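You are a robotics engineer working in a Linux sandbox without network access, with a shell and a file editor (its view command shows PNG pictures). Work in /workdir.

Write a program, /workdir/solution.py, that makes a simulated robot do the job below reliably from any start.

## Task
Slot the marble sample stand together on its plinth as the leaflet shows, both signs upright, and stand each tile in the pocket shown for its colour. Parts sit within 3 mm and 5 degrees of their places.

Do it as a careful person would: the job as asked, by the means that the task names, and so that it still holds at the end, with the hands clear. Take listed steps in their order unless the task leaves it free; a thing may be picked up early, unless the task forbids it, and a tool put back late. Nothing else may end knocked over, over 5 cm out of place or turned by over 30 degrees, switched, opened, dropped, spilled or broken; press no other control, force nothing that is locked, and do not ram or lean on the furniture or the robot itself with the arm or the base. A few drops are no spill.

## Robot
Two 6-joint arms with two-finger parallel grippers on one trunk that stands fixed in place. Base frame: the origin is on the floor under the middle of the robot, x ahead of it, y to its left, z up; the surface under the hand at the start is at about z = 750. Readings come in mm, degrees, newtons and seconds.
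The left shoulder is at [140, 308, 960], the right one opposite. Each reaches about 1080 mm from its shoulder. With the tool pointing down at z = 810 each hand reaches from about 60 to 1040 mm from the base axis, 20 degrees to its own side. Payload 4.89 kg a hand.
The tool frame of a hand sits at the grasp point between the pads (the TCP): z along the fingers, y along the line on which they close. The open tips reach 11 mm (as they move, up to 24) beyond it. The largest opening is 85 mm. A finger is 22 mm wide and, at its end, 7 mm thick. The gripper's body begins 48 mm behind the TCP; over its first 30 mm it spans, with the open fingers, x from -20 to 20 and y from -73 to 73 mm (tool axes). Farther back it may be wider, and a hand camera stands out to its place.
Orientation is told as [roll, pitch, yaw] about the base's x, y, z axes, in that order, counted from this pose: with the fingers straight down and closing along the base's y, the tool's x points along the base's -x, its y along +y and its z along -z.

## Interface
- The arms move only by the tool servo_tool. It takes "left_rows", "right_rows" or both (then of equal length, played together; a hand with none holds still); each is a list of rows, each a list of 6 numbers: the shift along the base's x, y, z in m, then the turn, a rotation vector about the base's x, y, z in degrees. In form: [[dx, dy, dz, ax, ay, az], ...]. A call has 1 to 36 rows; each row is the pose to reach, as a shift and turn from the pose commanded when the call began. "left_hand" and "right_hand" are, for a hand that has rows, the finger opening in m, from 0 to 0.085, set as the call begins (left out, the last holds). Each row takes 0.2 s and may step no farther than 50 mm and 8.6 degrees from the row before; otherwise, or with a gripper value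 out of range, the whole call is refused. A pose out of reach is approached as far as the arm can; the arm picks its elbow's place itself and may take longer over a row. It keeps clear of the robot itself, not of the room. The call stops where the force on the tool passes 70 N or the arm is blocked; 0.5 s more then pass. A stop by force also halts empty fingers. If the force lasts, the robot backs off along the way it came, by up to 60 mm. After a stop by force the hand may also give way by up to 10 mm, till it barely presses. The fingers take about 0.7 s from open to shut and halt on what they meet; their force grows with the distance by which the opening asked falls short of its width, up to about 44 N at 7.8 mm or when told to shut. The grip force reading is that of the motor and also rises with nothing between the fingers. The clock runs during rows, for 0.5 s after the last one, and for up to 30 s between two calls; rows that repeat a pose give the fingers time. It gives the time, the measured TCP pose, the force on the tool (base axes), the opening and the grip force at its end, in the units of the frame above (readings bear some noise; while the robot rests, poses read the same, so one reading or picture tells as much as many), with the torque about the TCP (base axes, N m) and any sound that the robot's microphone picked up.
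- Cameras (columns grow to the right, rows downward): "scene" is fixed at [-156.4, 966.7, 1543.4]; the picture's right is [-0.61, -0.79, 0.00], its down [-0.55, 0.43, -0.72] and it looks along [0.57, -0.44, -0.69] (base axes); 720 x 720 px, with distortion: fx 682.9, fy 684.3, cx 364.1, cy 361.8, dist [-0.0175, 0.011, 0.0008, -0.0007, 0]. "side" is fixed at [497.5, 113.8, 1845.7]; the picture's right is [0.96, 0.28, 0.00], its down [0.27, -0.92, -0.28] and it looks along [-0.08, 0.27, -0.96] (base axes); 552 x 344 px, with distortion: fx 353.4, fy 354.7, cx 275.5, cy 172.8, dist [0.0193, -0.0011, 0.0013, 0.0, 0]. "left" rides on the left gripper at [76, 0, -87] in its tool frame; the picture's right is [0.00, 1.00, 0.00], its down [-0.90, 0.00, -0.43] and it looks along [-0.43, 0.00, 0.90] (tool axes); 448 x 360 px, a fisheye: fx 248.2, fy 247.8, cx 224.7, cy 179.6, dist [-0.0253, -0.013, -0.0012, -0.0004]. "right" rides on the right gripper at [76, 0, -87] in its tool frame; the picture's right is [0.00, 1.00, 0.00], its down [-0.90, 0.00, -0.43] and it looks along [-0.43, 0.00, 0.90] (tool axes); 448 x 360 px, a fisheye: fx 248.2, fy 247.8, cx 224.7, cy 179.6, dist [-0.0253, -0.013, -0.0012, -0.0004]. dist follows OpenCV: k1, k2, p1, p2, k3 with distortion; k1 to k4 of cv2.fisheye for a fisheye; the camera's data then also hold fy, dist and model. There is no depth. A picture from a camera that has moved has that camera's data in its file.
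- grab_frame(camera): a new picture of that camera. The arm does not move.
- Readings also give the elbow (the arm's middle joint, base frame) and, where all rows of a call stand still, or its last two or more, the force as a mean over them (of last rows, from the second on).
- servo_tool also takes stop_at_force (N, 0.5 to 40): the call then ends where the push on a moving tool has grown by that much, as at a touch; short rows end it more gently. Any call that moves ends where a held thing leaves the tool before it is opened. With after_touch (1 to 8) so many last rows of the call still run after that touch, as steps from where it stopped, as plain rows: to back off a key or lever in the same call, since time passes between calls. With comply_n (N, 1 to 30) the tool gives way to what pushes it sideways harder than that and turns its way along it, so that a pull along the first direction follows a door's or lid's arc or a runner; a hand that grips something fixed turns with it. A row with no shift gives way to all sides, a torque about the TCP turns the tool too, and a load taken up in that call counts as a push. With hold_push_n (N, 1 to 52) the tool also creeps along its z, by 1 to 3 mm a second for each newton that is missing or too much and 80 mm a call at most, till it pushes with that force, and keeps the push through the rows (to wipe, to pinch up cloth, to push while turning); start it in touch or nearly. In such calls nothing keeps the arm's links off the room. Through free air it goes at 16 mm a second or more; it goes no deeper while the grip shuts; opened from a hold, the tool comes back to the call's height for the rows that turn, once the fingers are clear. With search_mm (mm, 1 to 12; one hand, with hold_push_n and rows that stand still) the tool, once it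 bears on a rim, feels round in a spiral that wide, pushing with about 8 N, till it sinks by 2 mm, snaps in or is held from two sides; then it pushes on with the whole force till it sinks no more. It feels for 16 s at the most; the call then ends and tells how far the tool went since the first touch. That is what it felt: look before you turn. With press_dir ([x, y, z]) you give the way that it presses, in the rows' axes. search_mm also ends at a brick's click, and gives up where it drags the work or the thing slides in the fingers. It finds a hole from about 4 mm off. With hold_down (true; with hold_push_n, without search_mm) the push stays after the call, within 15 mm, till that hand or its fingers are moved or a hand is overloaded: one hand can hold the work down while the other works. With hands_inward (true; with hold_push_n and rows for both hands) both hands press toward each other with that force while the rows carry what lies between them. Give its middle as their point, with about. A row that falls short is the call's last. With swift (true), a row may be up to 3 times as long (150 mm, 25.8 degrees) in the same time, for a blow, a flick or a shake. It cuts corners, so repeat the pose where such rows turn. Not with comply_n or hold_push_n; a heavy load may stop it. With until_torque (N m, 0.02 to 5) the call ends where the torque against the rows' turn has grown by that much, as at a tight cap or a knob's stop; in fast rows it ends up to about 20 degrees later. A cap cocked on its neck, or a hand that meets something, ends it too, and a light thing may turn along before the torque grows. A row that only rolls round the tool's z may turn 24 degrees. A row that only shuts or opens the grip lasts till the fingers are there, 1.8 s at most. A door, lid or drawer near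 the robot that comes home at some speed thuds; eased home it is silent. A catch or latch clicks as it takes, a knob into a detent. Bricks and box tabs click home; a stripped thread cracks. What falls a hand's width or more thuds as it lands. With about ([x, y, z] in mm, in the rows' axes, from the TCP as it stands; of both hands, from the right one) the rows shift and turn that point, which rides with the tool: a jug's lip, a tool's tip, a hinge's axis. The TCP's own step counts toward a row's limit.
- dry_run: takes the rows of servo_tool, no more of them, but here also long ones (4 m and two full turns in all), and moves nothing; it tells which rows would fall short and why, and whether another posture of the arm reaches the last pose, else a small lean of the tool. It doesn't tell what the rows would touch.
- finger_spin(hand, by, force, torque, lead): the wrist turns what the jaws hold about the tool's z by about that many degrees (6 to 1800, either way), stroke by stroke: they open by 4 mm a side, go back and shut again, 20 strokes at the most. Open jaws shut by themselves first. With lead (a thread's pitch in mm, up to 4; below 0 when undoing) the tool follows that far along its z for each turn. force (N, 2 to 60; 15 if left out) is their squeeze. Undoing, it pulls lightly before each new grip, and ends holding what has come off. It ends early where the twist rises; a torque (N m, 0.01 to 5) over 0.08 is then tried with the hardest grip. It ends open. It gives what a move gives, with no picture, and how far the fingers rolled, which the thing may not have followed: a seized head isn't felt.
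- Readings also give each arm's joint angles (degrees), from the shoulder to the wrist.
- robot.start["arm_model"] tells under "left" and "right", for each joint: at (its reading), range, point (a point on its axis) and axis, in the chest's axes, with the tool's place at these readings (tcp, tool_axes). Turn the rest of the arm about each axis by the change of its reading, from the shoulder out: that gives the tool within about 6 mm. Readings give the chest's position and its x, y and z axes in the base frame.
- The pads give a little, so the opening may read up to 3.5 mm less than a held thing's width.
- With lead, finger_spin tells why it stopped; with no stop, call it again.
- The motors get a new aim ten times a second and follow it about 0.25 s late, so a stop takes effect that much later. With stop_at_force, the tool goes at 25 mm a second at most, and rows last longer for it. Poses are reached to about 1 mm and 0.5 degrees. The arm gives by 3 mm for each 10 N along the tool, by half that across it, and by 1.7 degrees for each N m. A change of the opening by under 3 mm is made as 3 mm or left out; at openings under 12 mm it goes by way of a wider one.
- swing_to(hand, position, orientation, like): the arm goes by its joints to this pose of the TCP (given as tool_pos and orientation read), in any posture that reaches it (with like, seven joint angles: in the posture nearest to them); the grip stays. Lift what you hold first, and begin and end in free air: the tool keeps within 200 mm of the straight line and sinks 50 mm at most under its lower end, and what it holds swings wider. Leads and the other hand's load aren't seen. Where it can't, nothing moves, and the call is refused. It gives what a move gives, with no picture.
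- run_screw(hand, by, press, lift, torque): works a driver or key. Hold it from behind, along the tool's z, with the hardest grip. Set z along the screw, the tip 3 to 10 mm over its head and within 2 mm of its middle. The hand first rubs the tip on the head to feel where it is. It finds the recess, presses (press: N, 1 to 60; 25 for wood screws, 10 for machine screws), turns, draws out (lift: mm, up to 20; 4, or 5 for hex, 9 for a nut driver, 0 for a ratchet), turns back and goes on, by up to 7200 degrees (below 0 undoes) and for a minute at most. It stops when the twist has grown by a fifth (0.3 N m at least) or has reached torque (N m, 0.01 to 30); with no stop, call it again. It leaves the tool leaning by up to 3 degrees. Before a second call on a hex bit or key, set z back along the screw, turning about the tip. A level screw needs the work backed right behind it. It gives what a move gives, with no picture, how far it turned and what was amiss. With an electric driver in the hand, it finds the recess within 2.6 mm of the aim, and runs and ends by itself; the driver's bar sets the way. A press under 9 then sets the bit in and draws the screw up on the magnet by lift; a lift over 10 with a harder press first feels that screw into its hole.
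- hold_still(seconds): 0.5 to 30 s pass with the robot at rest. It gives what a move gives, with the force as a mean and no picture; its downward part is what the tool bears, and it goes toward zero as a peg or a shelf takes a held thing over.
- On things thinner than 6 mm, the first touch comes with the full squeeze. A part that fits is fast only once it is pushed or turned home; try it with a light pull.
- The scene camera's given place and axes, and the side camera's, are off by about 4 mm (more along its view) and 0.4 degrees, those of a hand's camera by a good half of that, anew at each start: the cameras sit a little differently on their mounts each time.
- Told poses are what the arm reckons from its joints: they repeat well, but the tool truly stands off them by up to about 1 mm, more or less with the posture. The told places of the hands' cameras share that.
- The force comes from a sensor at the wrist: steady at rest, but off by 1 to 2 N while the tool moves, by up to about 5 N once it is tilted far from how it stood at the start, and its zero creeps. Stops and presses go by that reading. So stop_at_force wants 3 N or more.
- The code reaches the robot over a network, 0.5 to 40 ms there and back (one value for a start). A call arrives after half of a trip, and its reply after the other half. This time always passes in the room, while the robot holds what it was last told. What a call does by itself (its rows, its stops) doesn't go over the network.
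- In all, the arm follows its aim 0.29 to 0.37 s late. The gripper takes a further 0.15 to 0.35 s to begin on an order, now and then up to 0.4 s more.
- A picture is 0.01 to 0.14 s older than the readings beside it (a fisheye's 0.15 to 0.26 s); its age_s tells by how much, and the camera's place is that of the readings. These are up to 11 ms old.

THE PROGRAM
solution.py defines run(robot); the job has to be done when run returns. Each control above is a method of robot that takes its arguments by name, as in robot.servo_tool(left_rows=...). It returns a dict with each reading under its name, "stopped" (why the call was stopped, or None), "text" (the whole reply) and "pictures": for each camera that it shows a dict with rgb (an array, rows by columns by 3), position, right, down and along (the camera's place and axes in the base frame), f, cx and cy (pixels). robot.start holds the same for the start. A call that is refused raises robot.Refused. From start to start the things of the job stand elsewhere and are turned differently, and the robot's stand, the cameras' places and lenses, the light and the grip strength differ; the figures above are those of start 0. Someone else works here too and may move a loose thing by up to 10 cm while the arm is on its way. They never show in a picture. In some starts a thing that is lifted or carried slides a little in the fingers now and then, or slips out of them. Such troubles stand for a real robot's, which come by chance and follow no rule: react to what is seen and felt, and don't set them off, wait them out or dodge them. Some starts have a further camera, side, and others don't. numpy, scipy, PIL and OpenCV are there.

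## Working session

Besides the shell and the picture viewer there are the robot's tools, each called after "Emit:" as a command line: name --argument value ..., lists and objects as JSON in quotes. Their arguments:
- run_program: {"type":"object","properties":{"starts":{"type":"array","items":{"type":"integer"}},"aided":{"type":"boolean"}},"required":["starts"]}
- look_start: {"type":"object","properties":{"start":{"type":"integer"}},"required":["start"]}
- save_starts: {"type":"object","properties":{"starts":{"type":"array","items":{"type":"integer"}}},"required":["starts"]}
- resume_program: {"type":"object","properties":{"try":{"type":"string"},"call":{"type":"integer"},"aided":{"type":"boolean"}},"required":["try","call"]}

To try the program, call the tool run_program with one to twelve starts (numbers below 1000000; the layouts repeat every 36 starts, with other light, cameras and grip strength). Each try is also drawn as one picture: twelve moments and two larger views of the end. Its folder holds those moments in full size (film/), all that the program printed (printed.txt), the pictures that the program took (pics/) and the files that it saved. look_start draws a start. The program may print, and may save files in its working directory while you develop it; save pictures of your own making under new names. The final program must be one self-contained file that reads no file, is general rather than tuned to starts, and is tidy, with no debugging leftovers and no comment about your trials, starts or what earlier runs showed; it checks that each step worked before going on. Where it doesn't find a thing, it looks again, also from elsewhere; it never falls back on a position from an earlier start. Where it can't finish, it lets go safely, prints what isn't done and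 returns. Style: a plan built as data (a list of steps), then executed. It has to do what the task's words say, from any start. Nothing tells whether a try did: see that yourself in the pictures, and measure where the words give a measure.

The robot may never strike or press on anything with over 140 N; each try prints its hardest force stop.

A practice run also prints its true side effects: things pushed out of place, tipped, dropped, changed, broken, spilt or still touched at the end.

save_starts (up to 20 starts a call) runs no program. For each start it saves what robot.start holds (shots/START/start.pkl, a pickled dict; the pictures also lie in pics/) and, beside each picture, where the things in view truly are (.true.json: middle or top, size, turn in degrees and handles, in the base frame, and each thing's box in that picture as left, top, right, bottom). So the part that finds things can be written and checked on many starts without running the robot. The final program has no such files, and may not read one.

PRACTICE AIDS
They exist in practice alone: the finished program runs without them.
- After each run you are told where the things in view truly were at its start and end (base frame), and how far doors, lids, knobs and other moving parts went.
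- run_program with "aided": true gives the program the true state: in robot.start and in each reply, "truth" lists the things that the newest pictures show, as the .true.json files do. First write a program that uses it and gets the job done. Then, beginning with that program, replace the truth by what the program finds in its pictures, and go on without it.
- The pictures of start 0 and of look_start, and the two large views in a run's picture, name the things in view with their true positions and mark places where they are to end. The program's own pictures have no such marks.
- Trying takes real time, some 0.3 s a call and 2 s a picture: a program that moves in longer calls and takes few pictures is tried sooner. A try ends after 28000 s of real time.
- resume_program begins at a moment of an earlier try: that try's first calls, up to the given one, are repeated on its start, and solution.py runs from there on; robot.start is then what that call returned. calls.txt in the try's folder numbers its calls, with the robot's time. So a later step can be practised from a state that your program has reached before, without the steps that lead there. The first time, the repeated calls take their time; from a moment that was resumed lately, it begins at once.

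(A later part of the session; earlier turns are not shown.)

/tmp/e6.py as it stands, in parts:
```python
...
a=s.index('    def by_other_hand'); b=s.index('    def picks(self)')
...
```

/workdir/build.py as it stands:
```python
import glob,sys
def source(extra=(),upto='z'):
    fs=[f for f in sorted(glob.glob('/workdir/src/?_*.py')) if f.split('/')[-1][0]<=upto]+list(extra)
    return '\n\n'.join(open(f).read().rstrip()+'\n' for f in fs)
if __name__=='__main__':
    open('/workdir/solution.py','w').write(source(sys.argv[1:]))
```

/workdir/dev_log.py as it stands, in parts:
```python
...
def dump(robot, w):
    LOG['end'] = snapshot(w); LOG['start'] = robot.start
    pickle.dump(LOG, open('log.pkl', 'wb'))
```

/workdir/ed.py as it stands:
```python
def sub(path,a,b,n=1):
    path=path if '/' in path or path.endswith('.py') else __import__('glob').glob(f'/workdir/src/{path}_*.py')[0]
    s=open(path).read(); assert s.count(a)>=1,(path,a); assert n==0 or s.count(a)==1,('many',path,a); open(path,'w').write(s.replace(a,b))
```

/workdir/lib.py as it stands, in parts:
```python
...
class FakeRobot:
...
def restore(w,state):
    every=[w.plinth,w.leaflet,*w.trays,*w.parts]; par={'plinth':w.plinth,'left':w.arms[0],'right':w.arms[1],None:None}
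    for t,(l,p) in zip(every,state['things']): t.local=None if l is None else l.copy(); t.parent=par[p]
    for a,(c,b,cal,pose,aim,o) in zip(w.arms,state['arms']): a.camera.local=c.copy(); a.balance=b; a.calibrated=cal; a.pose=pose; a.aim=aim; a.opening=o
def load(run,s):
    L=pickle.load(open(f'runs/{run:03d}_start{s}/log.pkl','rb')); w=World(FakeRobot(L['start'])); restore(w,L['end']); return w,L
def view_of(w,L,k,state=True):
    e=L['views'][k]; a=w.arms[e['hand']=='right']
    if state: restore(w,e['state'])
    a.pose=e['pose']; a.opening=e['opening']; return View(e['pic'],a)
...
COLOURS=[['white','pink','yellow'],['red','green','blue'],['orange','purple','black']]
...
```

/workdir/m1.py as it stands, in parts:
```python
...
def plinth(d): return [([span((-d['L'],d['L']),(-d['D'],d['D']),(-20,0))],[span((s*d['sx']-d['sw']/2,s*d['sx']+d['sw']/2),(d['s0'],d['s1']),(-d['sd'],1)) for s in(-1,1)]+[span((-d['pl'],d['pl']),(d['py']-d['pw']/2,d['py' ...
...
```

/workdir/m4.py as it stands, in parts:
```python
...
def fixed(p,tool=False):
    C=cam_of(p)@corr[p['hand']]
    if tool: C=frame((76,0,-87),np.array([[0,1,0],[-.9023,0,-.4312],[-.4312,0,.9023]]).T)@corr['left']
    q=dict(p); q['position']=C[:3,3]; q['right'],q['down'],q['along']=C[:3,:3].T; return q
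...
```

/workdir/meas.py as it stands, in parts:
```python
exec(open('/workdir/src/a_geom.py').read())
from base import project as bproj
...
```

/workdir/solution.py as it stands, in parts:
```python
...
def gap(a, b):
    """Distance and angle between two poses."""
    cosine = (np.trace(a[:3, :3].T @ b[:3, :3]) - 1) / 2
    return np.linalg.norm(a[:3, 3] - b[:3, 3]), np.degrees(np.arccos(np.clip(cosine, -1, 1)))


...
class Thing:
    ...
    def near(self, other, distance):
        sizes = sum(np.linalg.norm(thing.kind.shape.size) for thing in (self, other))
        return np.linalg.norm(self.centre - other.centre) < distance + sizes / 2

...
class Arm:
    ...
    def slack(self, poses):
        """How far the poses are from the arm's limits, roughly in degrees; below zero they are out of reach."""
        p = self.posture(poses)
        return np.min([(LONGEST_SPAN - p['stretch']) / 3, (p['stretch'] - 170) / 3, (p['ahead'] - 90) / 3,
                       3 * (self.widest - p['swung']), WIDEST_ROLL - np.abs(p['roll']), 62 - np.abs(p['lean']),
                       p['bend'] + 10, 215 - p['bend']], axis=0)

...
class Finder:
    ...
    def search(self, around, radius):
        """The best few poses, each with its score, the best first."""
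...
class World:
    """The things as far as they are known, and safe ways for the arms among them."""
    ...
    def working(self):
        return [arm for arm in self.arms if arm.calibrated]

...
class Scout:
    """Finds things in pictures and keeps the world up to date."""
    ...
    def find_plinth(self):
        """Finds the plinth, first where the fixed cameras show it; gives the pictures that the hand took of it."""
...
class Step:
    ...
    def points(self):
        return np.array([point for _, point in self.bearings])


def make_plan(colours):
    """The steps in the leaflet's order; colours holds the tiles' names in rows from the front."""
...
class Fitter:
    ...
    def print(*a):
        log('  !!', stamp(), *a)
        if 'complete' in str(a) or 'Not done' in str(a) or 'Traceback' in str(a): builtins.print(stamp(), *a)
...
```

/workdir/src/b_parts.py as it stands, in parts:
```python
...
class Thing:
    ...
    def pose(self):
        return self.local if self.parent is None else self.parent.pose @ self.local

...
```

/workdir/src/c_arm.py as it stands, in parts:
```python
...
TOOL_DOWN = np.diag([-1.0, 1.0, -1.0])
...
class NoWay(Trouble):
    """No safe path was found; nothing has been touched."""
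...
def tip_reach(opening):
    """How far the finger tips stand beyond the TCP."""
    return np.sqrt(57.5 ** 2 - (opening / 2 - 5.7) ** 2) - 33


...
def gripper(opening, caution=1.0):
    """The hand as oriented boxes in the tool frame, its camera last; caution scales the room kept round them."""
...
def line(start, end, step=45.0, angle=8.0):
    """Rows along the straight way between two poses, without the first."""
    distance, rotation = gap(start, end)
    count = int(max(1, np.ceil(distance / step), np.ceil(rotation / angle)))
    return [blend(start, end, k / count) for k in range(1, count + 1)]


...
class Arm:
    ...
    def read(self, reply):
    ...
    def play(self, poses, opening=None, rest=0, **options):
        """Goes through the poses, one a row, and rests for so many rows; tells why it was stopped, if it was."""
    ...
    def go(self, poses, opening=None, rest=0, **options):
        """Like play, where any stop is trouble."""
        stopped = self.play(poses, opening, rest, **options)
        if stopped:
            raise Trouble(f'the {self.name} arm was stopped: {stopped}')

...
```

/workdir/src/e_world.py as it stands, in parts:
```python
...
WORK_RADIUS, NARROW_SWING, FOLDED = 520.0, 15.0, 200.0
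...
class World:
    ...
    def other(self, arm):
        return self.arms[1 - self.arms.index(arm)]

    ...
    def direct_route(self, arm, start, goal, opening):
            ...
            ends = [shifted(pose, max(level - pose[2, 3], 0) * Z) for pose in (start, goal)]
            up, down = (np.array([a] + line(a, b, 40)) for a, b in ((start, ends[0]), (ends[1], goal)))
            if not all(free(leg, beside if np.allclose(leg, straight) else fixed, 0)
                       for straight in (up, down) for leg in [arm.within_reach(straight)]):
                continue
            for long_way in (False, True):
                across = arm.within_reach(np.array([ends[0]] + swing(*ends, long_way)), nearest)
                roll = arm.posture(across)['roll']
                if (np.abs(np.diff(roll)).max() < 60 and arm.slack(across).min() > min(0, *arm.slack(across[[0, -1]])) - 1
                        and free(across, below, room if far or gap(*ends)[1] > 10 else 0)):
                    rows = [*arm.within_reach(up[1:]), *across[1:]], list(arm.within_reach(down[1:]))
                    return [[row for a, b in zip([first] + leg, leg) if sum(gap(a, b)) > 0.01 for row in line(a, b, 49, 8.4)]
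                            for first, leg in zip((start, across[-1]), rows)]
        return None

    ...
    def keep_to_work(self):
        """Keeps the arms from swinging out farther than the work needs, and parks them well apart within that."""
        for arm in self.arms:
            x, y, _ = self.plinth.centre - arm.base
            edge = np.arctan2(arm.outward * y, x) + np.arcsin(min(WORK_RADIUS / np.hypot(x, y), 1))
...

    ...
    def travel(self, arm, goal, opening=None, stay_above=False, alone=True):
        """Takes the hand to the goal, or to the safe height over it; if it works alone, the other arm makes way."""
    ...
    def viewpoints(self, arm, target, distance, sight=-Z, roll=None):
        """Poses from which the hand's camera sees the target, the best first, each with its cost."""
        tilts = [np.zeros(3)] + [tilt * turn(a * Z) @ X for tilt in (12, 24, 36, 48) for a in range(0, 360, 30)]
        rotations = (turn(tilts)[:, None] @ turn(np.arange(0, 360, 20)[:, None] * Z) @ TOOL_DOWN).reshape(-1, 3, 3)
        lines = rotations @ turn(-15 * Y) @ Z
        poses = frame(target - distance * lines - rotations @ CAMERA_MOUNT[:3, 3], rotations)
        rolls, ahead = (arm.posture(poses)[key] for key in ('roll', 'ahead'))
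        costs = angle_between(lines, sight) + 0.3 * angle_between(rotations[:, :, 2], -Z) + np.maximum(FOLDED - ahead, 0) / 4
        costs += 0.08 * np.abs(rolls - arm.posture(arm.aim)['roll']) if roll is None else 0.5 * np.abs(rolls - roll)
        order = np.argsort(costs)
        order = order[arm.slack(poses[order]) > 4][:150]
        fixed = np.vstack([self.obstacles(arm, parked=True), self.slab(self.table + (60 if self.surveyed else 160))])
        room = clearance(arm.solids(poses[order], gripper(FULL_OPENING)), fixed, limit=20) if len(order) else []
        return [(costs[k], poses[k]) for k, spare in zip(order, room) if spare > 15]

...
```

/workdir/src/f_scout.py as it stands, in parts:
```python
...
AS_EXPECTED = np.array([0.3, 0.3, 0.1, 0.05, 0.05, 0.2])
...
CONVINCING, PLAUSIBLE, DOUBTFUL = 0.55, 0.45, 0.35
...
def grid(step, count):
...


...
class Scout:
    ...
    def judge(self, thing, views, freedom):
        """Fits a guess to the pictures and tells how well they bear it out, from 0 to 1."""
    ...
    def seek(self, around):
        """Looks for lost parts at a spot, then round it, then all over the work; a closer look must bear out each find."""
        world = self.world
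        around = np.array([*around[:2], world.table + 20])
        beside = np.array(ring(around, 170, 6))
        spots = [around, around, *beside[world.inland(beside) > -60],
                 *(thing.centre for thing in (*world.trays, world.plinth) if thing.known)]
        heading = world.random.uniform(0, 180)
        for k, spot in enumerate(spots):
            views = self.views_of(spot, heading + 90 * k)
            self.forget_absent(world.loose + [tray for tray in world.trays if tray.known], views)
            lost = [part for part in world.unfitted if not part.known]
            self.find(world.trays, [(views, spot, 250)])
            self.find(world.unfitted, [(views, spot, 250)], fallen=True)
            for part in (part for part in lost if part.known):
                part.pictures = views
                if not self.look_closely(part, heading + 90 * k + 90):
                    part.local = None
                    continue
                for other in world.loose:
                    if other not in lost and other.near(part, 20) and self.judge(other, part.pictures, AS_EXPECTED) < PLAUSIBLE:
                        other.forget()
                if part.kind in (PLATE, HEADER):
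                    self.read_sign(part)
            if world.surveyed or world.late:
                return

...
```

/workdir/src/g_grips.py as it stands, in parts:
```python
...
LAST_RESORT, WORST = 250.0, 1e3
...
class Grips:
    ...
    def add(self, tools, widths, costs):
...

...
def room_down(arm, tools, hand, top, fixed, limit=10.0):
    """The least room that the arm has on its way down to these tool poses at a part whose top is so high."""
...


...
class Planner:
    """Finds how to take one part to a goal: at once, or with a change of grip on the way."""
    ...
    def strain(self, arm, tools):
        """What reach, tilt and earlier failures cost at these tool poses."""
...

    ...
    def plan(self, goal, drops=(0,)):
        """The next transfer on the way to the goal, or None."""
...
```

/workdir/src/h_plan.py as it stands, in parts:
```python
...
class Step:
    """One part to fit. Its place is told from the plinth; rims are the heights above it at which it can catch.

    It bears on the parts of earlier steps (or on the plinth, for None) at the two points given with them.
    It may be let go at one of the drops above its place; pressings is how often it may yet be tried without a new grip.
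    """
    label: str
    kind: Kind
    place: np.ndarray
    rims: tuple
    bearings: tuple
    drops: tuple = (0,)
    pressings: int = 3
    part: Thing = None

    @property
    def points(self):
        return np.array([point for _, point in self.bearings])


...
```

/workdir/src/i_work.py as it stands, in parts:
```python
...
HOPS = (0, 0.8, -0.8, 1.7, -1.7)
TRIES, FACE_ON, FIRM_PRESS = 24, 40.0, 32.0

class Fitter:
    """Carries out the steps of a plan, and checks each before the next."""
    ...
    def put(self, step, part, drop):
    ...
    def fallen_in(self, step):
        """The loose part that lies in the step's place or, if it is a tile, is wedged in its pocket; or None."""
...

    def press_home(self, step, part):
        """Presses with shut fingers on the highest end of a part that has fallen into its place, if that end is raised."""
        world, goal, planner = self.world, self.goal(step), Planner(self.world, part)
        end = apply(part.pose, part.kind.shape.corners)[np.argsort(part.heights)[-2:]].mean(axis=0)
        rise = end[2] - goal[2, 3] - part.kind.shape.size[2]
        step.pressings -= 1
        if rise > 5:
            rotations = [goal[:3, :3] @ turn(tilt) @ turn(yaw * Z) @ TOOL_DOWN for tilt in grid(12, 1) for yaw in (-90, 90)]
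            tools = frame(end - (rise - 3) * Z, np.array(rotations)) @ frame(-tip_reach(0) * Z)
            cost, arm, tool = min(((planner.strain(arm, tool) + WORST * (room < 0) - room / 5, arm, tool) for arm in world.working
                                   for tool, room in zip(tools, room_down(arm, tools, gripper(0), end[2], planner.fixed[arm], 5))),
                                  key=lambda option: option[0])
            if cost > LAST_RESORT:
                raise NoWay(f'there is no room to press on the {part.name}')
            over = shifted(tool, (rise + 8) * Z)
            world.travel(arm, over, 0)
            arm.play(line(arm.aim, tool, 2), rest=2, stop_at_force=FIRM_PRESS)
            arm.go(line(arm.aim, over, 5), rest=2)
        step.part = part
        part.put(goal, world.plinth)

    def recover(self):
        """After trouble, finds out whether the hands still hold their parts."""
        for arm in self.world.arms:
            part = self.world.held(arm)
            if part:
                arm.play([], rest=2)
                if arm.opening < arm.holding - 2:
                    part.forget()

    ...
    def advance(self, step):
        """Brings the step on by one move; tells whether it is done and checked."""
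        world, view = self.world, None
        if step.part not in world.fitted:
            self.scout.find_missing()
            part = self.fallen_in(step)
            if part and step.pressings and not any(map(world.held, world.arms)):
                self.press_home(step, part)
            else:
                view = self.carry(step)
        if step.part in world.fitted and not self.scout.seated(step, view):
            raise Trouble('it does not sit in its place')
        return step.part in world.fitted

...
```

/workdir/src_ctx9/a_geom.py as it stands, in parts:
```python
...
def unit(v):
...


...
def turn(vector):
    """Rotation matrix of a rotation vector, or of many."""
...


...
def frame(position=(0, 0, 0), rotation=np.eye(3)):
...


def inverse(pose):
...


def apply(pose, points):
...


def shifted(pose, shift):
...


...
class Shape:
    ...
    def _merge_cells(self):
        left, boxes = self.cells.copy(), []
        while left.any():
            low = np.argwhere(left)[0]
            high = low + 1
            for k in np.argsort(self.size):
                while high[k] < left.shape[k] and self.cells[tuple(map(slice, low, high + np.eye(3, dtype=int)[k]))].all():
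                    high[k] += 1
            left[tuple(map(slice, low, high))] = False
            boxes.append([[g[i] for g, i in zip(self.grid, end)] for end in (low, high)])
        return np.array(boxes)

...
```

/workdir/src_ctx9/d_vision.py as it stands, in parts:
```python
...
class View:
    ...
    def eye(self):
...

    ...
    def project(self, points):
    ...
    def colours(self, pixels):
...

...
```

Emit:
resume_program --try "025_start47" --call 420 --aided true

```text
start 47: the program ran to its end; ended at 809 s after 27 calls; force stops 0; side effects: none; picture: runs/030_start47/film.png
truly, at the start (base frame, mm): slate plinth middle [758.0, -35.0, 760.0], turned 105.0 degrees; stepped side middle [1050.0, 235.0, 829.0], turned -135.0 degrees; stepped side middle [455.0, -323.0, 829.0], turned -137.0 degrees; sample rail middle [852.0, 292.0, 774.0], turned -135.0 degrees; white marble tile middle [607.0, -230.0, 784.0], turned -137.0 degrees; pink marble tile middle [955.0, 217.0, 784.0], turned -135.0 degrees; yellow marble tile middle [496.0, -251.0, 784.0], turned -137.0 degrees; sample rail middle [892.0, 251.0, 774.0], turned -135.0 degrees; red marble tile middle [937.0, 101.0, 784.0], turned -135.0 degrees; green marble tile middle [525.0, -142.0, 784.0], turned -137.0 degrees; blue marble tile middle [1004.0, 168.0, 784.0], turned -135.0 degrees; sample rail middle [422.0, -95.0, 773.0], turned 65.0 degrees; orange marble tile middle [537.0, -294.0, 784.0], turned -137.0 degrees; purple marble tile middle [566.0, -186.0, 784.0], turned -137.0 degrees; black marble tile middle [887.0, 150.0, 784.0], turned -135.0 degrees; header sign middle [596.0, -328.0, 779.0], turned -137.0 degrees
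truly, at the end (base frame, mm): slate plinth middle [758.0, -35.0, 760.0], turned 105.0 degrees; stepped side middle [726.0, 68.0, 833.0], turned 105.0 degrees; stepped side middle [780.0, -141.0, 833.0], turned 105.0 degrees; sample rail middle [796.0, -25.0, 787.0], turned -75.0 degrees; white marble tile middle [813.0, -89.0, 816.0], turned 105.0 degrees; pink marble tile middle [796.0, -25.0, 816.0], turned -75.0 degrees; yellow marble tile middle [780.0, 38.0, 816.0], turned -75.0 degrees; sample rail middle [761.0, -35.0, 811.0], turned 105.0 degrees; red marble tile middle [778.0, -99.0, 840.0], turned -76.0 degrees; green marble tile middle [761.0, -35.0, 840.0], turned -75.0 degrees; blue marble tile middle [744.0, 29.0, 840.0], turned 105.0 degrees; sample rail middle [726.0, -44.0, 835.0], turned 105.0 degrees; orange marble tile middle [743.0, -107.0, 864.0], turned 105.0 degrees; purple marble tile middle [726.0, -44.0, 864.0], turned 104.0 degrees; black marble tile middle [709.0, 20.0, 864.0], turned 105.0 degrees; header sign middle [702.0, -50.0, 911.0], turned 105.0 degrees
over F [ 0.2 -0.9 -0.1] tip [-14.9  -1.5  84.8] (array([ 5.8, -1.1, 35.3]), 166)
slant 18 4 0 F [-3.2  0.4 26.5] tip [-13.   -2.   69.9] (array([ 6.8, -1.3, 35.3]), 166)
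straight F [ 3.4  1.  27.2] tip [-13.5  -2.1  70. ] (array([ 5.8, -1.1, 35.3]), 166)
up F [ 0.2 -0.8 -0.4] tip [-13.9  -1.2  79.9] (array([ 5.8, -1.1, 35.3]), 166)
slant 24 7 0 F [-8.5  1.1 36.6] tip [-12.6  -1.7  69.7] (array([ 7.8, -1.6, 35.3]), 166)
straight F [ 4.7  2.  38.1] tip [-13.6  -2.6  69.6] (array([ 6.8, -1.3, 35.3]), 166)
up F [ 0.1 -0.9 -0.7] tip [-14.1  -1.3  80. ] (array([ 6.8, -1.3, 35.3]), 166)
slant 24 8 3 F [ 0.1 -0.9 -0.7] tip [-14.1  -1.3  80. ] (array([ 6.8, -1.3, 35.3]), 166)
straight F [-9.4  0.9 20.3] tip [-18.4  -1.1  59.6] (array([ 2.7, -1.3, 30.3]), 180)
up F [ 0.1 -1.2 -0.8] tip [-13.9  -1.4  80.2] (array([ 2.7, -1.3, 30.3]), 180)
slant 30 8 3 F [ 0.1 -1.2 -0.8] tip [-13.9  -1.4  80.2] (array([ 2.7, -1.3, 30.3]), 180)
straight F [ 6.3  2.4 33.3] tip [-12.9  -1.9  59.3] (array([ 1.4, -2. , 30.3]), 180)
up F [-0.1 -0.9 -0.7] tip [-14.   -1.   80.2] (array([ 1.7, -1. , 30.3]), 180)
```

```bash
cd /workdir && python - <<'E'
from ed import sub
s=open('src/i_work.py').read(); a=s.index('    def press_home(self'); b=s.index('    def recover(self):')
s=s[:a]+'''    def press_home(self, step, part):
        """Presses with shut fingers on the raised end of a wedged part: slowly, then more briskly till it gives."""
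        world, goal, planner = self.world, self.goal(step), Planner(self.world, part)
        end = apply(part.pose, part.kind.shape.corners)[np.argsort(part.heights)[-2:]].mean(axis=0)
        rise, inward = end[2] - goal[2, 3] - part.kind.shape.size[2], unit((part.centre - end) * (1, 1, 0))
        if rise < 5:
            return
        rotations = [goal[:3, :3] @ turn(tilt) @ turn(yaw * Z) @ TOOL_DOWN for tilt in grid(12, 1) for yaw in (-90, 90)]
        tools = frame(end - rise * Z, np.array(rotations)) @ frame(-tip_reach(0) * Z)
        cost, arm, home = min(((planner.strain(arm, tool) + WORST * (room < -1) - room / 5, arm, tool) for arm in world.working
                               for tool, room in zip(tools, room_down(arm, tools, gripper(0), end[2], planner.fixed[arm], 5))),
                              key=lambda option: option[0])
        if cost > LAST_RESORT:
            raise NoWay(f'there is no room to press on the {part.name}')
        over, deep = shifted(home, (rise + 8) * Z), shifted(home, (rise - PRESS_DEPTH) * Z)
        world.travel(arm, over, 0)
        for pace in (3, 11, 35, 35):
            arm.play(line(arm.aim, shifted(deep, 4 * inward), pace) + [deep], rest=2)
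            sunk = arm.pose[2, 3] < home[2, 3] + 3
            arm.go(line(arm.aim, over, 8), rest=2)
            if sunk:
                return

'''+s[b:]
open('src/i_work.py','w').write(s)
sub('src/i_work.py','TRIES, FACE_ON, FIRM_PRESS = 24, 40.0, 32.0','TRIES, FACE_ON, PRESS_DEPTH = 24, 40.0, 24.0')
sub('src/i_work.py','''                self.press_home(step, part)
''','''                step.pressings -= 1
                self.press_home(step, part)
                step.part = part
                part.put(self.goal(step), world.plinth)
''')
sub('src/h_plan.py','pressings: int = 3','pressings: int = 2')
E
python mkresume.py 25 47 118 15 1
```

```text
call 420
```

Emit:
resume_program --try "025_start47" --call 420 --aided false

```text
start 47: the program ran to its end; ended at 907 s after 52 calls; force stops 0; side effects: none; picture: runs/031_start47/film.png
truly, at the start (base frame, mm): slate plinth middle [758.0, -35.0, 760.0], turned 105.0 degrees; stepped side middle [1050.0, 235.0, 829.0], turned -135.0 degrees; stepped side middle [455.0, -323.0, 829.0], turned -137.0 degrees; sample rail middle [852.0, 292.0, 774.0], turned -135.0 degrees; white marble tile middle [607.0, -230.0, 784.0], turned -137.0 degrees; pink marble tile middle [955.0, 217.0, 784.0], turned -135.0 degrees; yellow marble tile middle [496.0, -251.0, 784.0], turned -137.0 degrees; sample rail middle [892.0, 251.0, 774.0], turned -135.0 degrees; red marble tile middle [937.0, 101.0, 784.0], turned -135.0 degrees; green marble tile middle [525.0, -142.0, 784.0], turned -137.0 degrees; blue marble tile middle [1004.0, 168.0, 784.0], turned -135.0 degrees; sample rail middle [422.0, -95.0, 773.0], turned 65.0 degrees; orange marble tile middle [537.0, -294.0, 784.0],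 turned -137.0 degrees; purple marble tile middle [566.0, -186.0, 784.0], turned -137.0 degrees; black marble tile middle [887.0, 150.0, 784.0], turned -135.0 degrees; header sign middle [596.0, -328.0, 779.0], turned -137.0 degrees
truly, at the end (base frame, mm): slate plinth middle [758.0, -35.0, 760.0], turned 105.0 degrees; stepped side middle [726.0, 68.0, 833.0], turned 105.0 degrees; stepped side middle [780.0, -141.0, 833.0], turned 105.0 degrees; sample rail middle [796.0, -25.0, 787.0], turned -75.0 degrees; white marble tile middle [813.0, -88.0, 816.0], turned 105.0 degrees; pink marble tile middle [796.0, -24.0, 816.0], turned -75.0 degrees; yellow marble tile middle [780.0, 39.0, 816.0], turned -75.0 degrees; sample rail middle [761.0, -35.0, 811.0], turned 105.0 degrees; red marble tile middle [778.0, -99.0, 840.0], turned -76.0 degrees; green marble tile middle [761.0, -35.0, 840.0], turned -75.0 degrees; blue marble tile middle [744.0, 29.0, 840.0], turned 105.0 degrees; sample rail middle [726.0, -44.0, 835.0], turned 105.0 degrees; orange marble tile middle [743.0, -108.0, 864.0], turned 105.0 degrees; purple marble tile middle [726.0, -44.0, 864.0], turned 104.0 degrees; black marble tile middle [709.0, 20.0, 864.0], turned 105.0 degrees; header sign middle [702.0, -50.0, 911.0], turned 105.0 degrees
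```

```bash
cd /workdir; d=$(ls -d runs/*_start47 | tail -1); echo $d; grep -v 'stand 0\.' $d/notes.txt | cut -c1-120 | head -8; sed -n '431,446p' $d/calls.txt | tr '\n' ' '
```

```text
runs/031_start47
   [806s #11 v3] seek []
   [833s #23 v4] seat the pink tile False 0.08/0.57 (-0.8 -0.5 -0.0)(-0.0 -0.0 0.0) 
   [839s #26 v5] seat the pink tile False 0.16/0.79 (-0.7 -0.4 0.0)(-0.0 -0.0 0.0) 
   [846s #29 v6] seat the pink tile False 0.14/0.71 (-0.7 -0.4 0.0)(-0.0 -0.0 0.0) 
  !! [846s #29 v6] the pink tile: it does not sit in its place
   [872s #40 v10] seek []
   [886s #46 v11] seat the pink tile True 0.51/0.51 (-0.6 -0.8 0.0)(0.0 0.0 0.1) 
   [895s #51 v13] seat the brass plate True 0.76/0.76 (0.3 -0.0 0.0)(0.0 0.0 0.0) 
431 806.3 s grab_frame 432 810.0 s servo_tool 433 813.6 s servo_tool 434 817.1 s servo_tool 435 820.0 s servo_tool 436 821.8 s servo_tool 437 823.8 s servo_tool 438 825.2 s servo_tool 439 827.3 s servo_tool 440 828.7 s servo_tool 441 830.7 s servo_tool 442 832.6 s servo_tool 443 832.6 s grab_frame 444 836.5 s servo_tool 445 839.1 s servo_tool 446 839.1 s grab_frame 
```

```bash
cd /workdir && python - <<'E'
from ed import sub
sub('src/h_plan.py','pressings: int = 2','pressings: int = 3')
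sub('src/h_plan.py','pressings is how often it may yet be tried without a new grip.','should it fall in, it may be pressed home so many times.')
E
python build.py; cat > _cal.py <<'E'
from lib import *
for s in (36,37,38,40,43,45,46,47):
    w0,L=load(25,s); w=World(FakeRobot(L['start'])); sc=Scout(w); it=iter(range(9)); w.inspect=lambda *a,**k: view_of(w,L,next(it),False); t0=time.time()
    sc.find_plinth(); a=w.working[0]; b=w0.arms[w.arms.index(a)]
    print(s,np.round(gap(a.camera.local,b.camera.local),2),np.round(gap(w.plinth.pose,w0.plinth.pose),2),round(time.time()-t0),flush=True)
E
(timeout 170 python _p.py 15 all 0 4 > /tmp/p0.txt 2>&1 &); timeout 150 python _cal.py; python - <<'E'
import ast,re,collections
s=open('/workdir/solution.py').read(); t=ast.parse(s)
names=collections.Counter(re.findall(r'\w+',s))
defs=[n.name for n in ast.walk(t) if isinstance(n,(ast.FunctionDef,ast.ClassDef))]+[n.id for n in ast.walk(t) if isinstance(n,ast.Name) and isinstance(n.ctx,ast.Store)]+[a.asname or a.name for n in ast.walk(t) if isinstance(n,(ast.Import,ast.ImportFrom)) for a in n.names]
print('unused',{d for d in defs if names[d]<2})
L=s.split('\n'); print(len(L),'long',[(i+1,len(l)) for i,l in enumerate(L) if len(l)>130], sum(len(l)>120 for l in L))
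print([l for l in L if re.search(r'open\(|pickle|truth|#(?! ---)',l)])
E
sleep 20; cat /tmp/p0.txt
```

```text
36 [1.66 0.2 ] [1.06 0.09] 6
37 [0.87 0.1 ] [0.32 0.18] 5
38 [1.39 0.25] [0.8  0.06] 5
40 [2.03 0.09] [1.69 0.07] 5
43 [1.56 0.22] [0.78 0.12] 6
45 [2.6  0.14] [1.04 0.2 ] 5
46 [1.94 0.23] [1.17 0.06] 5
47 [1.82 0.31] [1.54 0.17] 6
unused set()
2264 long [(736, 132), (1258, 134), (1344, 132), (1469, 133), (1634, 138), (1645, 142), (1758, 133), (1761, 132), (1805, 136), (1806, 133), (1822, 133), (2021, 131), (2023, 134)] 72
['# Every part has its origin in the middle of its foot: x to the right, y to the back, z up.']
4 lF1w5|lF0w10|lF0w10|lF1w22|lF0w22|lF0w22|lF0w6|lF0w54|lF0w54|lF5w54|lF0w54|lF0w54|lF5w54|lF0w54|lF0w54|lF5w54| 387s
```

```bash
cd /workdir && cp -r src src_ctx9b && cat > wrap.py <<'E'
import ast,glob,io,tokenize
LIM=120
def once(src,skip):
    L=src.split('\n'); stack=[]; cands={}; prev=None
    for t in tokenize.generate_tokens(io.StringIO(src).readline):
        r,c=t.start
        if stack and prev and prev.end[0]==r and len(L[r-1])>LIM and c<=LIM and L[r-1] not in skip:
            rank={'for':0,'if':1,'else':1,'and':1,'or':1}.get(t.string) if t.type==tokenize.NAME else None
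            if prev.string==',' and t.string not in ')]}': rank=2
            if t.string in ('+','&','|') and t.type==tokenize.OP: rank=3
            if rank is not None and stack[-1]+len(L[r-1])-c<=LIM and c>stack[-1]+8: cands.setdefault(r,[]).append((len(stack),rank,-c,stack[-1]))
        if t.type==tokenize.OP and t.string in '([{': stack.append(c+1)
        elif t.type==tokenize.OP and t.string in ')]}': stack.pop()
        prev=t
    for r in sorted(cands):
        d,rank,c,ind=min(cands[r]); c=-c; l=L[r-1]
        if l.count('(')+l.count('[')!=l.count(')')+l.count(']') and l.count('(')+l.count('[')>l.count(')')+l.count(']') and d>1: skip.add(l); return src,True
        L[r-1:r]=[l[:c].rstrip(),' '*ind+l[c:]]; return '\n'.join(L),True
    return src,False
for f in sorted(glob.glob('src/?_*.py')):
    s0=s=open(f).read(); skip=set(); go=True
    while go: s,go=once(s,skip)
    assert ast.dump(ast.parse(s))==ast.dump(ast.parse(s0)); open(f,'w').write(s)
E
python wrap.py; python build.py; awk 'length>120{print FILENAME":"FNR": "length": "$0}' src/?_*.py | cut -c1-165 | awk -F': ' '$2>124'; diff -r src_ctx9b src | grep '^>' | cut -c1-125 | sed -n 1,40p
```

```text
src/d_vision.py:158: 132:         self.points, self.tangents, self.normals = points[edge], shape.tangents[edge] @ rotation.T, shape.normals[edge] @ rotation.T
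src/e_world.py:140: 125:                     return [[row for a, b in zip([first] + leg, leg) if sum(gap(a, b)) > 0.01 for row in line(a, b, 49, 8.4)]
src/f_scout.py:173: 132:         lower, upper = np.abs(np.diff(view.colours(view.project(apply(sign.pose, spots))).mean(axis=2))).reshape(2, -1).mean(axis=1)
src/f_scout.py:317: 127:         """Fits a loose part to new pictures too, and makes sure from the last one that neither it nor a neighbour has gone."""
src/f_scout.py:383: 130:         """Whether the step's part shows at its place rather than caught on a rim, in these pictures and any that raised doubt."""
src/g_grips.py:59: 138:         self.tools, self.widths, self.costs = np.vstack([self.tools, tools]), np.append(self.widths, widths), np.append(self.costs, costs)
src/g_grips.py:62: 125:         """Adds grips on two edges of the part as it leans at that pose: turned toward level about the lower finger's tip."""
src/g_grips.py:193: 132:                 return np.min([(self.strain(arm, poses[:, None] @ grips.tools[few]) + costs[few] + WORST * blocked[few]).min(axis=1)
src/i_work.py:22: 125:         """The part to move next and its transfer: the one that is easiest to take to the step's place, or one in its way."""
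src/i_work.py:237: 127:         cost, arm, home = min(((planner.strain(arm, tool) + WORST * (room < -1) - room / 5, arm, tool) for arm in world.working
src/i_work.py:262: 125:         """Makes the next transfer that the step needs; if that fits its part, gives a picture of it where one can be had."""
>                 while high[k] < left.shape[k] and self.cells[tuple(map(slice, low,
>                                                                        high + np.eye(3, dtype=int)[k]))].all():
>     return Shape([span((-314, 106), (-45, 252), (-0.5, 0)), *CHART_SCALE * np.array(chart)],
>                  CHART_SCALE * np.array(tiles))
> TRAYS = [Kind(Shape([standing((260, depth, TRAY_TOP))], step=6), colour=(125, 97, 55), flips=(Z,))
>          for depth in (298, 282)]
>         parts = [((self.base + elbow) / 2 + aside, elbow + aside + past, 120, across),
>                  (elbow, knuckle - aside, 86, across),
>                  (knuckle - 1.4 * aside, knuckle, 80, link),
>                  (knuckle - 55 * link, knuckle + WRIST_LINK * link, 80, across)]
>             free &= ~hidden(self.fingers, self.eye,
>                             self.eye + 300 * self.rays(pixels.reshape(-1, 2))).reshape(free.shape)
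>     crowded = ((np.abs(apart[:, 0] * ways[i, 1] - apart[:, 1] * ways[i, 0]) < 2.0)
>                & (np.abs(dot(ways[i], ways[j])) > 0.8)
>     matched, weighed, lengths = (np.bincount(owners, w, len(things))
>                                  for w in (shares * matched, shares * lengths, lengths))
>         solids = np.vstack([self.slab(self.table)]
>                            + [thing.solids for thing in self.things if thing not in (part, self.leaflet)])
>         ground = np.vstack([self.slab(self.table)]
>                            + [thing.solids for thing in (self.plinth, *self.trays) if thing.known])
>         corners = np.vstack([apply(thing.pose, thing.kind.shape.corners)
>                              for thing in self.things if not thing.kind.holds])
>                 if (np.abs(np.diff(roll)).max() < 60
>                     and arm.slack(across).min() > min(0, *arm.slack(across[[0, -1]])) - 1
>         costs = angle_between(lines, sight) + 0.3 * angle_between(rotations[:, :, 2], -Z) + np.maximum(FOLDED - ahead,
>                                                                                                        0) / 4
>                    for arm in arms or self.working
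>                    for cost, pose in self.viewpoints(arm, target, distance, **wishes)[:3]]
>         wide = [(rests, np.add(heights, world.table), lean, (around, radius))
>                 for rests, heights, lean in searches(kind, fallen)]
>             scored = [pair for rest in rests
>                       for pair in Finder(kind, rest, views, heights, world.random, taken, lean).search(*where)]
>             guesses = [Thing('guess', kind, pose)
>                        for score, pose in sorted(scored, key=lambda pair: -pair[0]) if score > 0.15]
>             found += [(self.judge(guess, views, self.freedom(guess)), guess)
>                       for guess in guesses[:4 * min(len(rests), 2)]]
>         things = [thing for thing in things
>                   if all(np.linalg.norm(view.eye - thing.centre) > TOO_CLOSE for view in views)]
>                     if other not in lost and other.near(part, 20) and self.judge(other, part.pictures,
>                                                                                  AS_EXPECTED) < PLAUSIBLE:
```

```bash
cd /workdir && python - <<'E'
import re
def rs(f,old,new):
    s=open(f).read(); pat=r'\s+'.join(map(re.escape,old.split())); m=re.findall(pat,s); assert len(m)==1,(old,len(m)); open(f,'w').write(re.sub(pat,lambda _:new,s))
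rs('src/a_geom.py','''while high[k] < left.shape[k] and self.cells[tuple(map(slice, low, high + np.eye(3, dtype=int)[k]))].all():''','''while (high[k] < left.shape[k]
                       and self.cells[tuple(map(slice, low, high + np.eye(3, dtype=int)[k]))].all()):''')
rs('src/e_world.py','''if (np.abs(np.diff(roll)).max() < 60 and arm.slack(across)''','''if (np.abs(np.diff(roll)).max() < 60
                        and arm.slack(across)''')
rs('src/e_world.py','''-Z) + np.maximum(FOLDED - ahead, 0) / 4''','''-Z)
        costs += np.maximum(FOLDED - ahead, 0) / 4''')
rs('src/f_scout.py','''if other not in lost and other.near(part, 20) and self.judge(other, part.pictures, AS_EXPECTED) < PLAUSIBLE:''','''if (other not in lost and other.near(part, 20)
                            and self.judge(other, part.pictures, AS_EXPECTED) < PLAUSIBLE):''')
rs('src/d_vision.py','''self.points, self.tangents, self.normals = points[edge], shape.tangents[edge] @ rotation.T, shape.normals[edge] @ rotation.T''','''self.points = points[edge]
        self.tangents, self.normals = shape.tangents[edge] @ rotation.T, shape.normals[edge] @ rotation.T''')
rs('src/e_world.py','''> 0.01 for row in line(a, b, 49, 8.4)]''','''> 0.01
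                             for row in line(a, b, 49, 8.4)]''')
rs('src/f_scout.py','''lower, upper = np.abs(np.diff(view.colours(view.project(apply(sign.pose, spots))).mean(axis=2))).reshape(2, -1).mean(axis=1)''','''brightness = view.colours(view.project(apply(sign.pose, spots))).mean(axis=2)
        lower, upper = np.abs(np.diff(brightness)).reshape(2, -1).mean(axis=1)''')
rs('src/f_scout.py','''Fits a loose part to new pictures too, and makes sure from the last one that neither it nor a neighbour has gone.''','''Fits a loose part to new pictures too; the last one must show that neither it nor a neighbour has gone.''')
rs('src/f_scout.py','''Whether the step's part shows at its place rather than caught on a rim, in these pictures and any that raised doubt.''','''Whether the step's part shows at its place, not caught on a rim, in these pictures and any doubtful ones.''')
rs('src/g_grips.py','''self.tools, self.widths, self.costs = np.vstack([self.tools, tools]), np.append(self.widths, widths), np.append(self.costs, costs)''','''self.tools = np.vstack([self.tools, tools])
        self.widths, self.costs = np.append(self.widths, widths), np.append(self.costs, costs)''')
rs('src/g_grips.py','''Adds grips on two edges of the part as it leans at that pose: turned toward level about the lower finger's tip.''','''Adds grips on two edges of the part as it leans at that pose, turned toward level about the lower tip.''')
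rs('src/g_grips.py','''grips.tools[few]) + costs[few] + WORST * blocked[few]).min(axis=1)''','''grips.tools[few])
                                + costs[few] + WORST * blocked[few]).min(axis=1)''')
rs('src/i_work.py','''The part to move next and its transfer: the one that is easiest to take to the step's place, or one in its way.''','''The part to move next and its transfer: the easiest to take to the step's place, or one in its way.''')
rs('src/i_work.py','''Makes the next transfer that the step needs; if that fits its part, gives a picture of it where one can be had.''','''Makes the next transfer that the step needs; if that fits its part, it may give a picture of it.''')
s=open('src/i_work.py').read(); a=s.index('        cost, arm, home = min('); b=s.index('        if cost > LAST_RESORT:')
s=s[:a]+'''        rooms = {arm: room_down(arm, tools, gripper(0), end[2], planner.fixed[arm], 5) for arm in world.working}
        costs = {arm: planner.strain(arm, tools) + WORST * (room < -1) - room / 5 for arm, room in rooms.items()}
        arm = min(costs, key=lambda arm: costs[arm].min())
        home = tools[costs[arm].argmin()]
'''+s[b:].replace('if cost > LAST_RESORT:','if costs[arm].min() > LAST_RESORT:',1)
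open('src/i_work.py','w').write(s)
E
python build.py; diff -r src_ctx9b src | grep '^>' | awk '{l=$0; sub(/^> */,"",l); if (length(l)<28) print prev "\n" $0; prev=$0}' | cut -c1-125; cat > _ck3.py <<'E'
from lib import *
for run,s,k,name,i in ((28,47,3,'pink',15),(25,45,87,'purple',9)):
    w,L=load(run,s); restore(w,L['views'][k]['state']); w.keep_to_work(); plan=make_plan(COLOURS); st=plan[i]
    for step in plan[:i]: step.part=min((p for p in w.fitted if p.kind is step.kind),key=lambda p:gap(p.local,step.place)[0])
    f=Fitter(w,Scout(w)); p=f.fallen_in(st); I=inverse(f.goal(st))
    w.travel=lambda arm,goal,o:(setattr(arm,'aim',goal),print(arm.name,apply(I@goal,(0,0,24.2)),(I@goal)[:3,2]))
    for a in w.arms: a.play=a.go=lambda rows,**k:None
    f.press_home(st,p)
E
timeout 100 python _ck3.py; python -c "
import ast;ast.parse(open('/workdir/solution.py').read())"
```

```text
> TRAYS = [Kind(Shape([standing((260, depth, TRAY_TOP))], step=6), colour=(125, 97, 55), flips=(Z,))
>          for depth in (298, 282)]
>                             self.eye + 300 * self.rays(pixels.reshape(-1, 2))).reshape(free.shape)
>         self.points = points[edge]
>         spots = np.stack(np.broadcast_arrays(length * np.linspace(-0.35, 0.35, 50), side * thickness / 2, rows),
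>                          axis=-1)
>             leaflet.put(self.best_fit(LEAFLET, view, [leaflet.pose] + [pose for _, pose in found[:2]], grid(6, 1),
>                                       LOOSE))
>         gone = self.forget_absent([other for other in self.world.loose if other is not part and other.near(part, 30)],
>                                   views[-1:])
>                                   views[-1:])
>                                                                      for turned in (np.eye(4),
>         looks = (world.inspect(part.centre, 220, sight=unit(turn(angle * Z) @ face * 0.7 - Z))
>                  for angle in (0, 180, 60))
>                 over = np.delete((points[:, None] > boxes[:, 0]) & (points[:, None] < boxes[:, 1]), k,
>                                  axis=2).all(axis=2)
>         return np.where((slack > 2) & (tilt < 100), (tilt / 42) ** 2 + np.maximum(12 - slack, 0) / 6 + 8 * failures,
>                         WORST)
>         costs = so_far + self.strain(arm, tools) + np.where(np.abs(tools[:, 2, 1]) < 0.8, 5 * tools[:, 2, 1] ** 2,
>                                                             WORST)
>                 room = room_down(arm, tools[chosen], hand_solids(width), top, self.fixed[arm] if fixed is None
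>                                  else fixed, 5)
>                                for arm, costs in ends.items() for few in [np.argsort(costs + WORST * blocked)[:120]]],
>                               axis=0)
>         rooms = np.minimum.accumulate([room_down(arm, tool, gripper(opening), part.heights.max(), fixed)
>                                        for opening in openings])
right [-13.23  -0.97  80.18] [ 0.  0. -1.]
left [-14.45  -0.23  77.48] [-0.    0.21 -0.98]
```

```bash
cd /workdir; wc -l solution.py; python -c "import ast;ast.parse(open('solution.py').read())"; cp solution.py /tmp/solution_final_v1.py
```

```text
2318 solution.py
```

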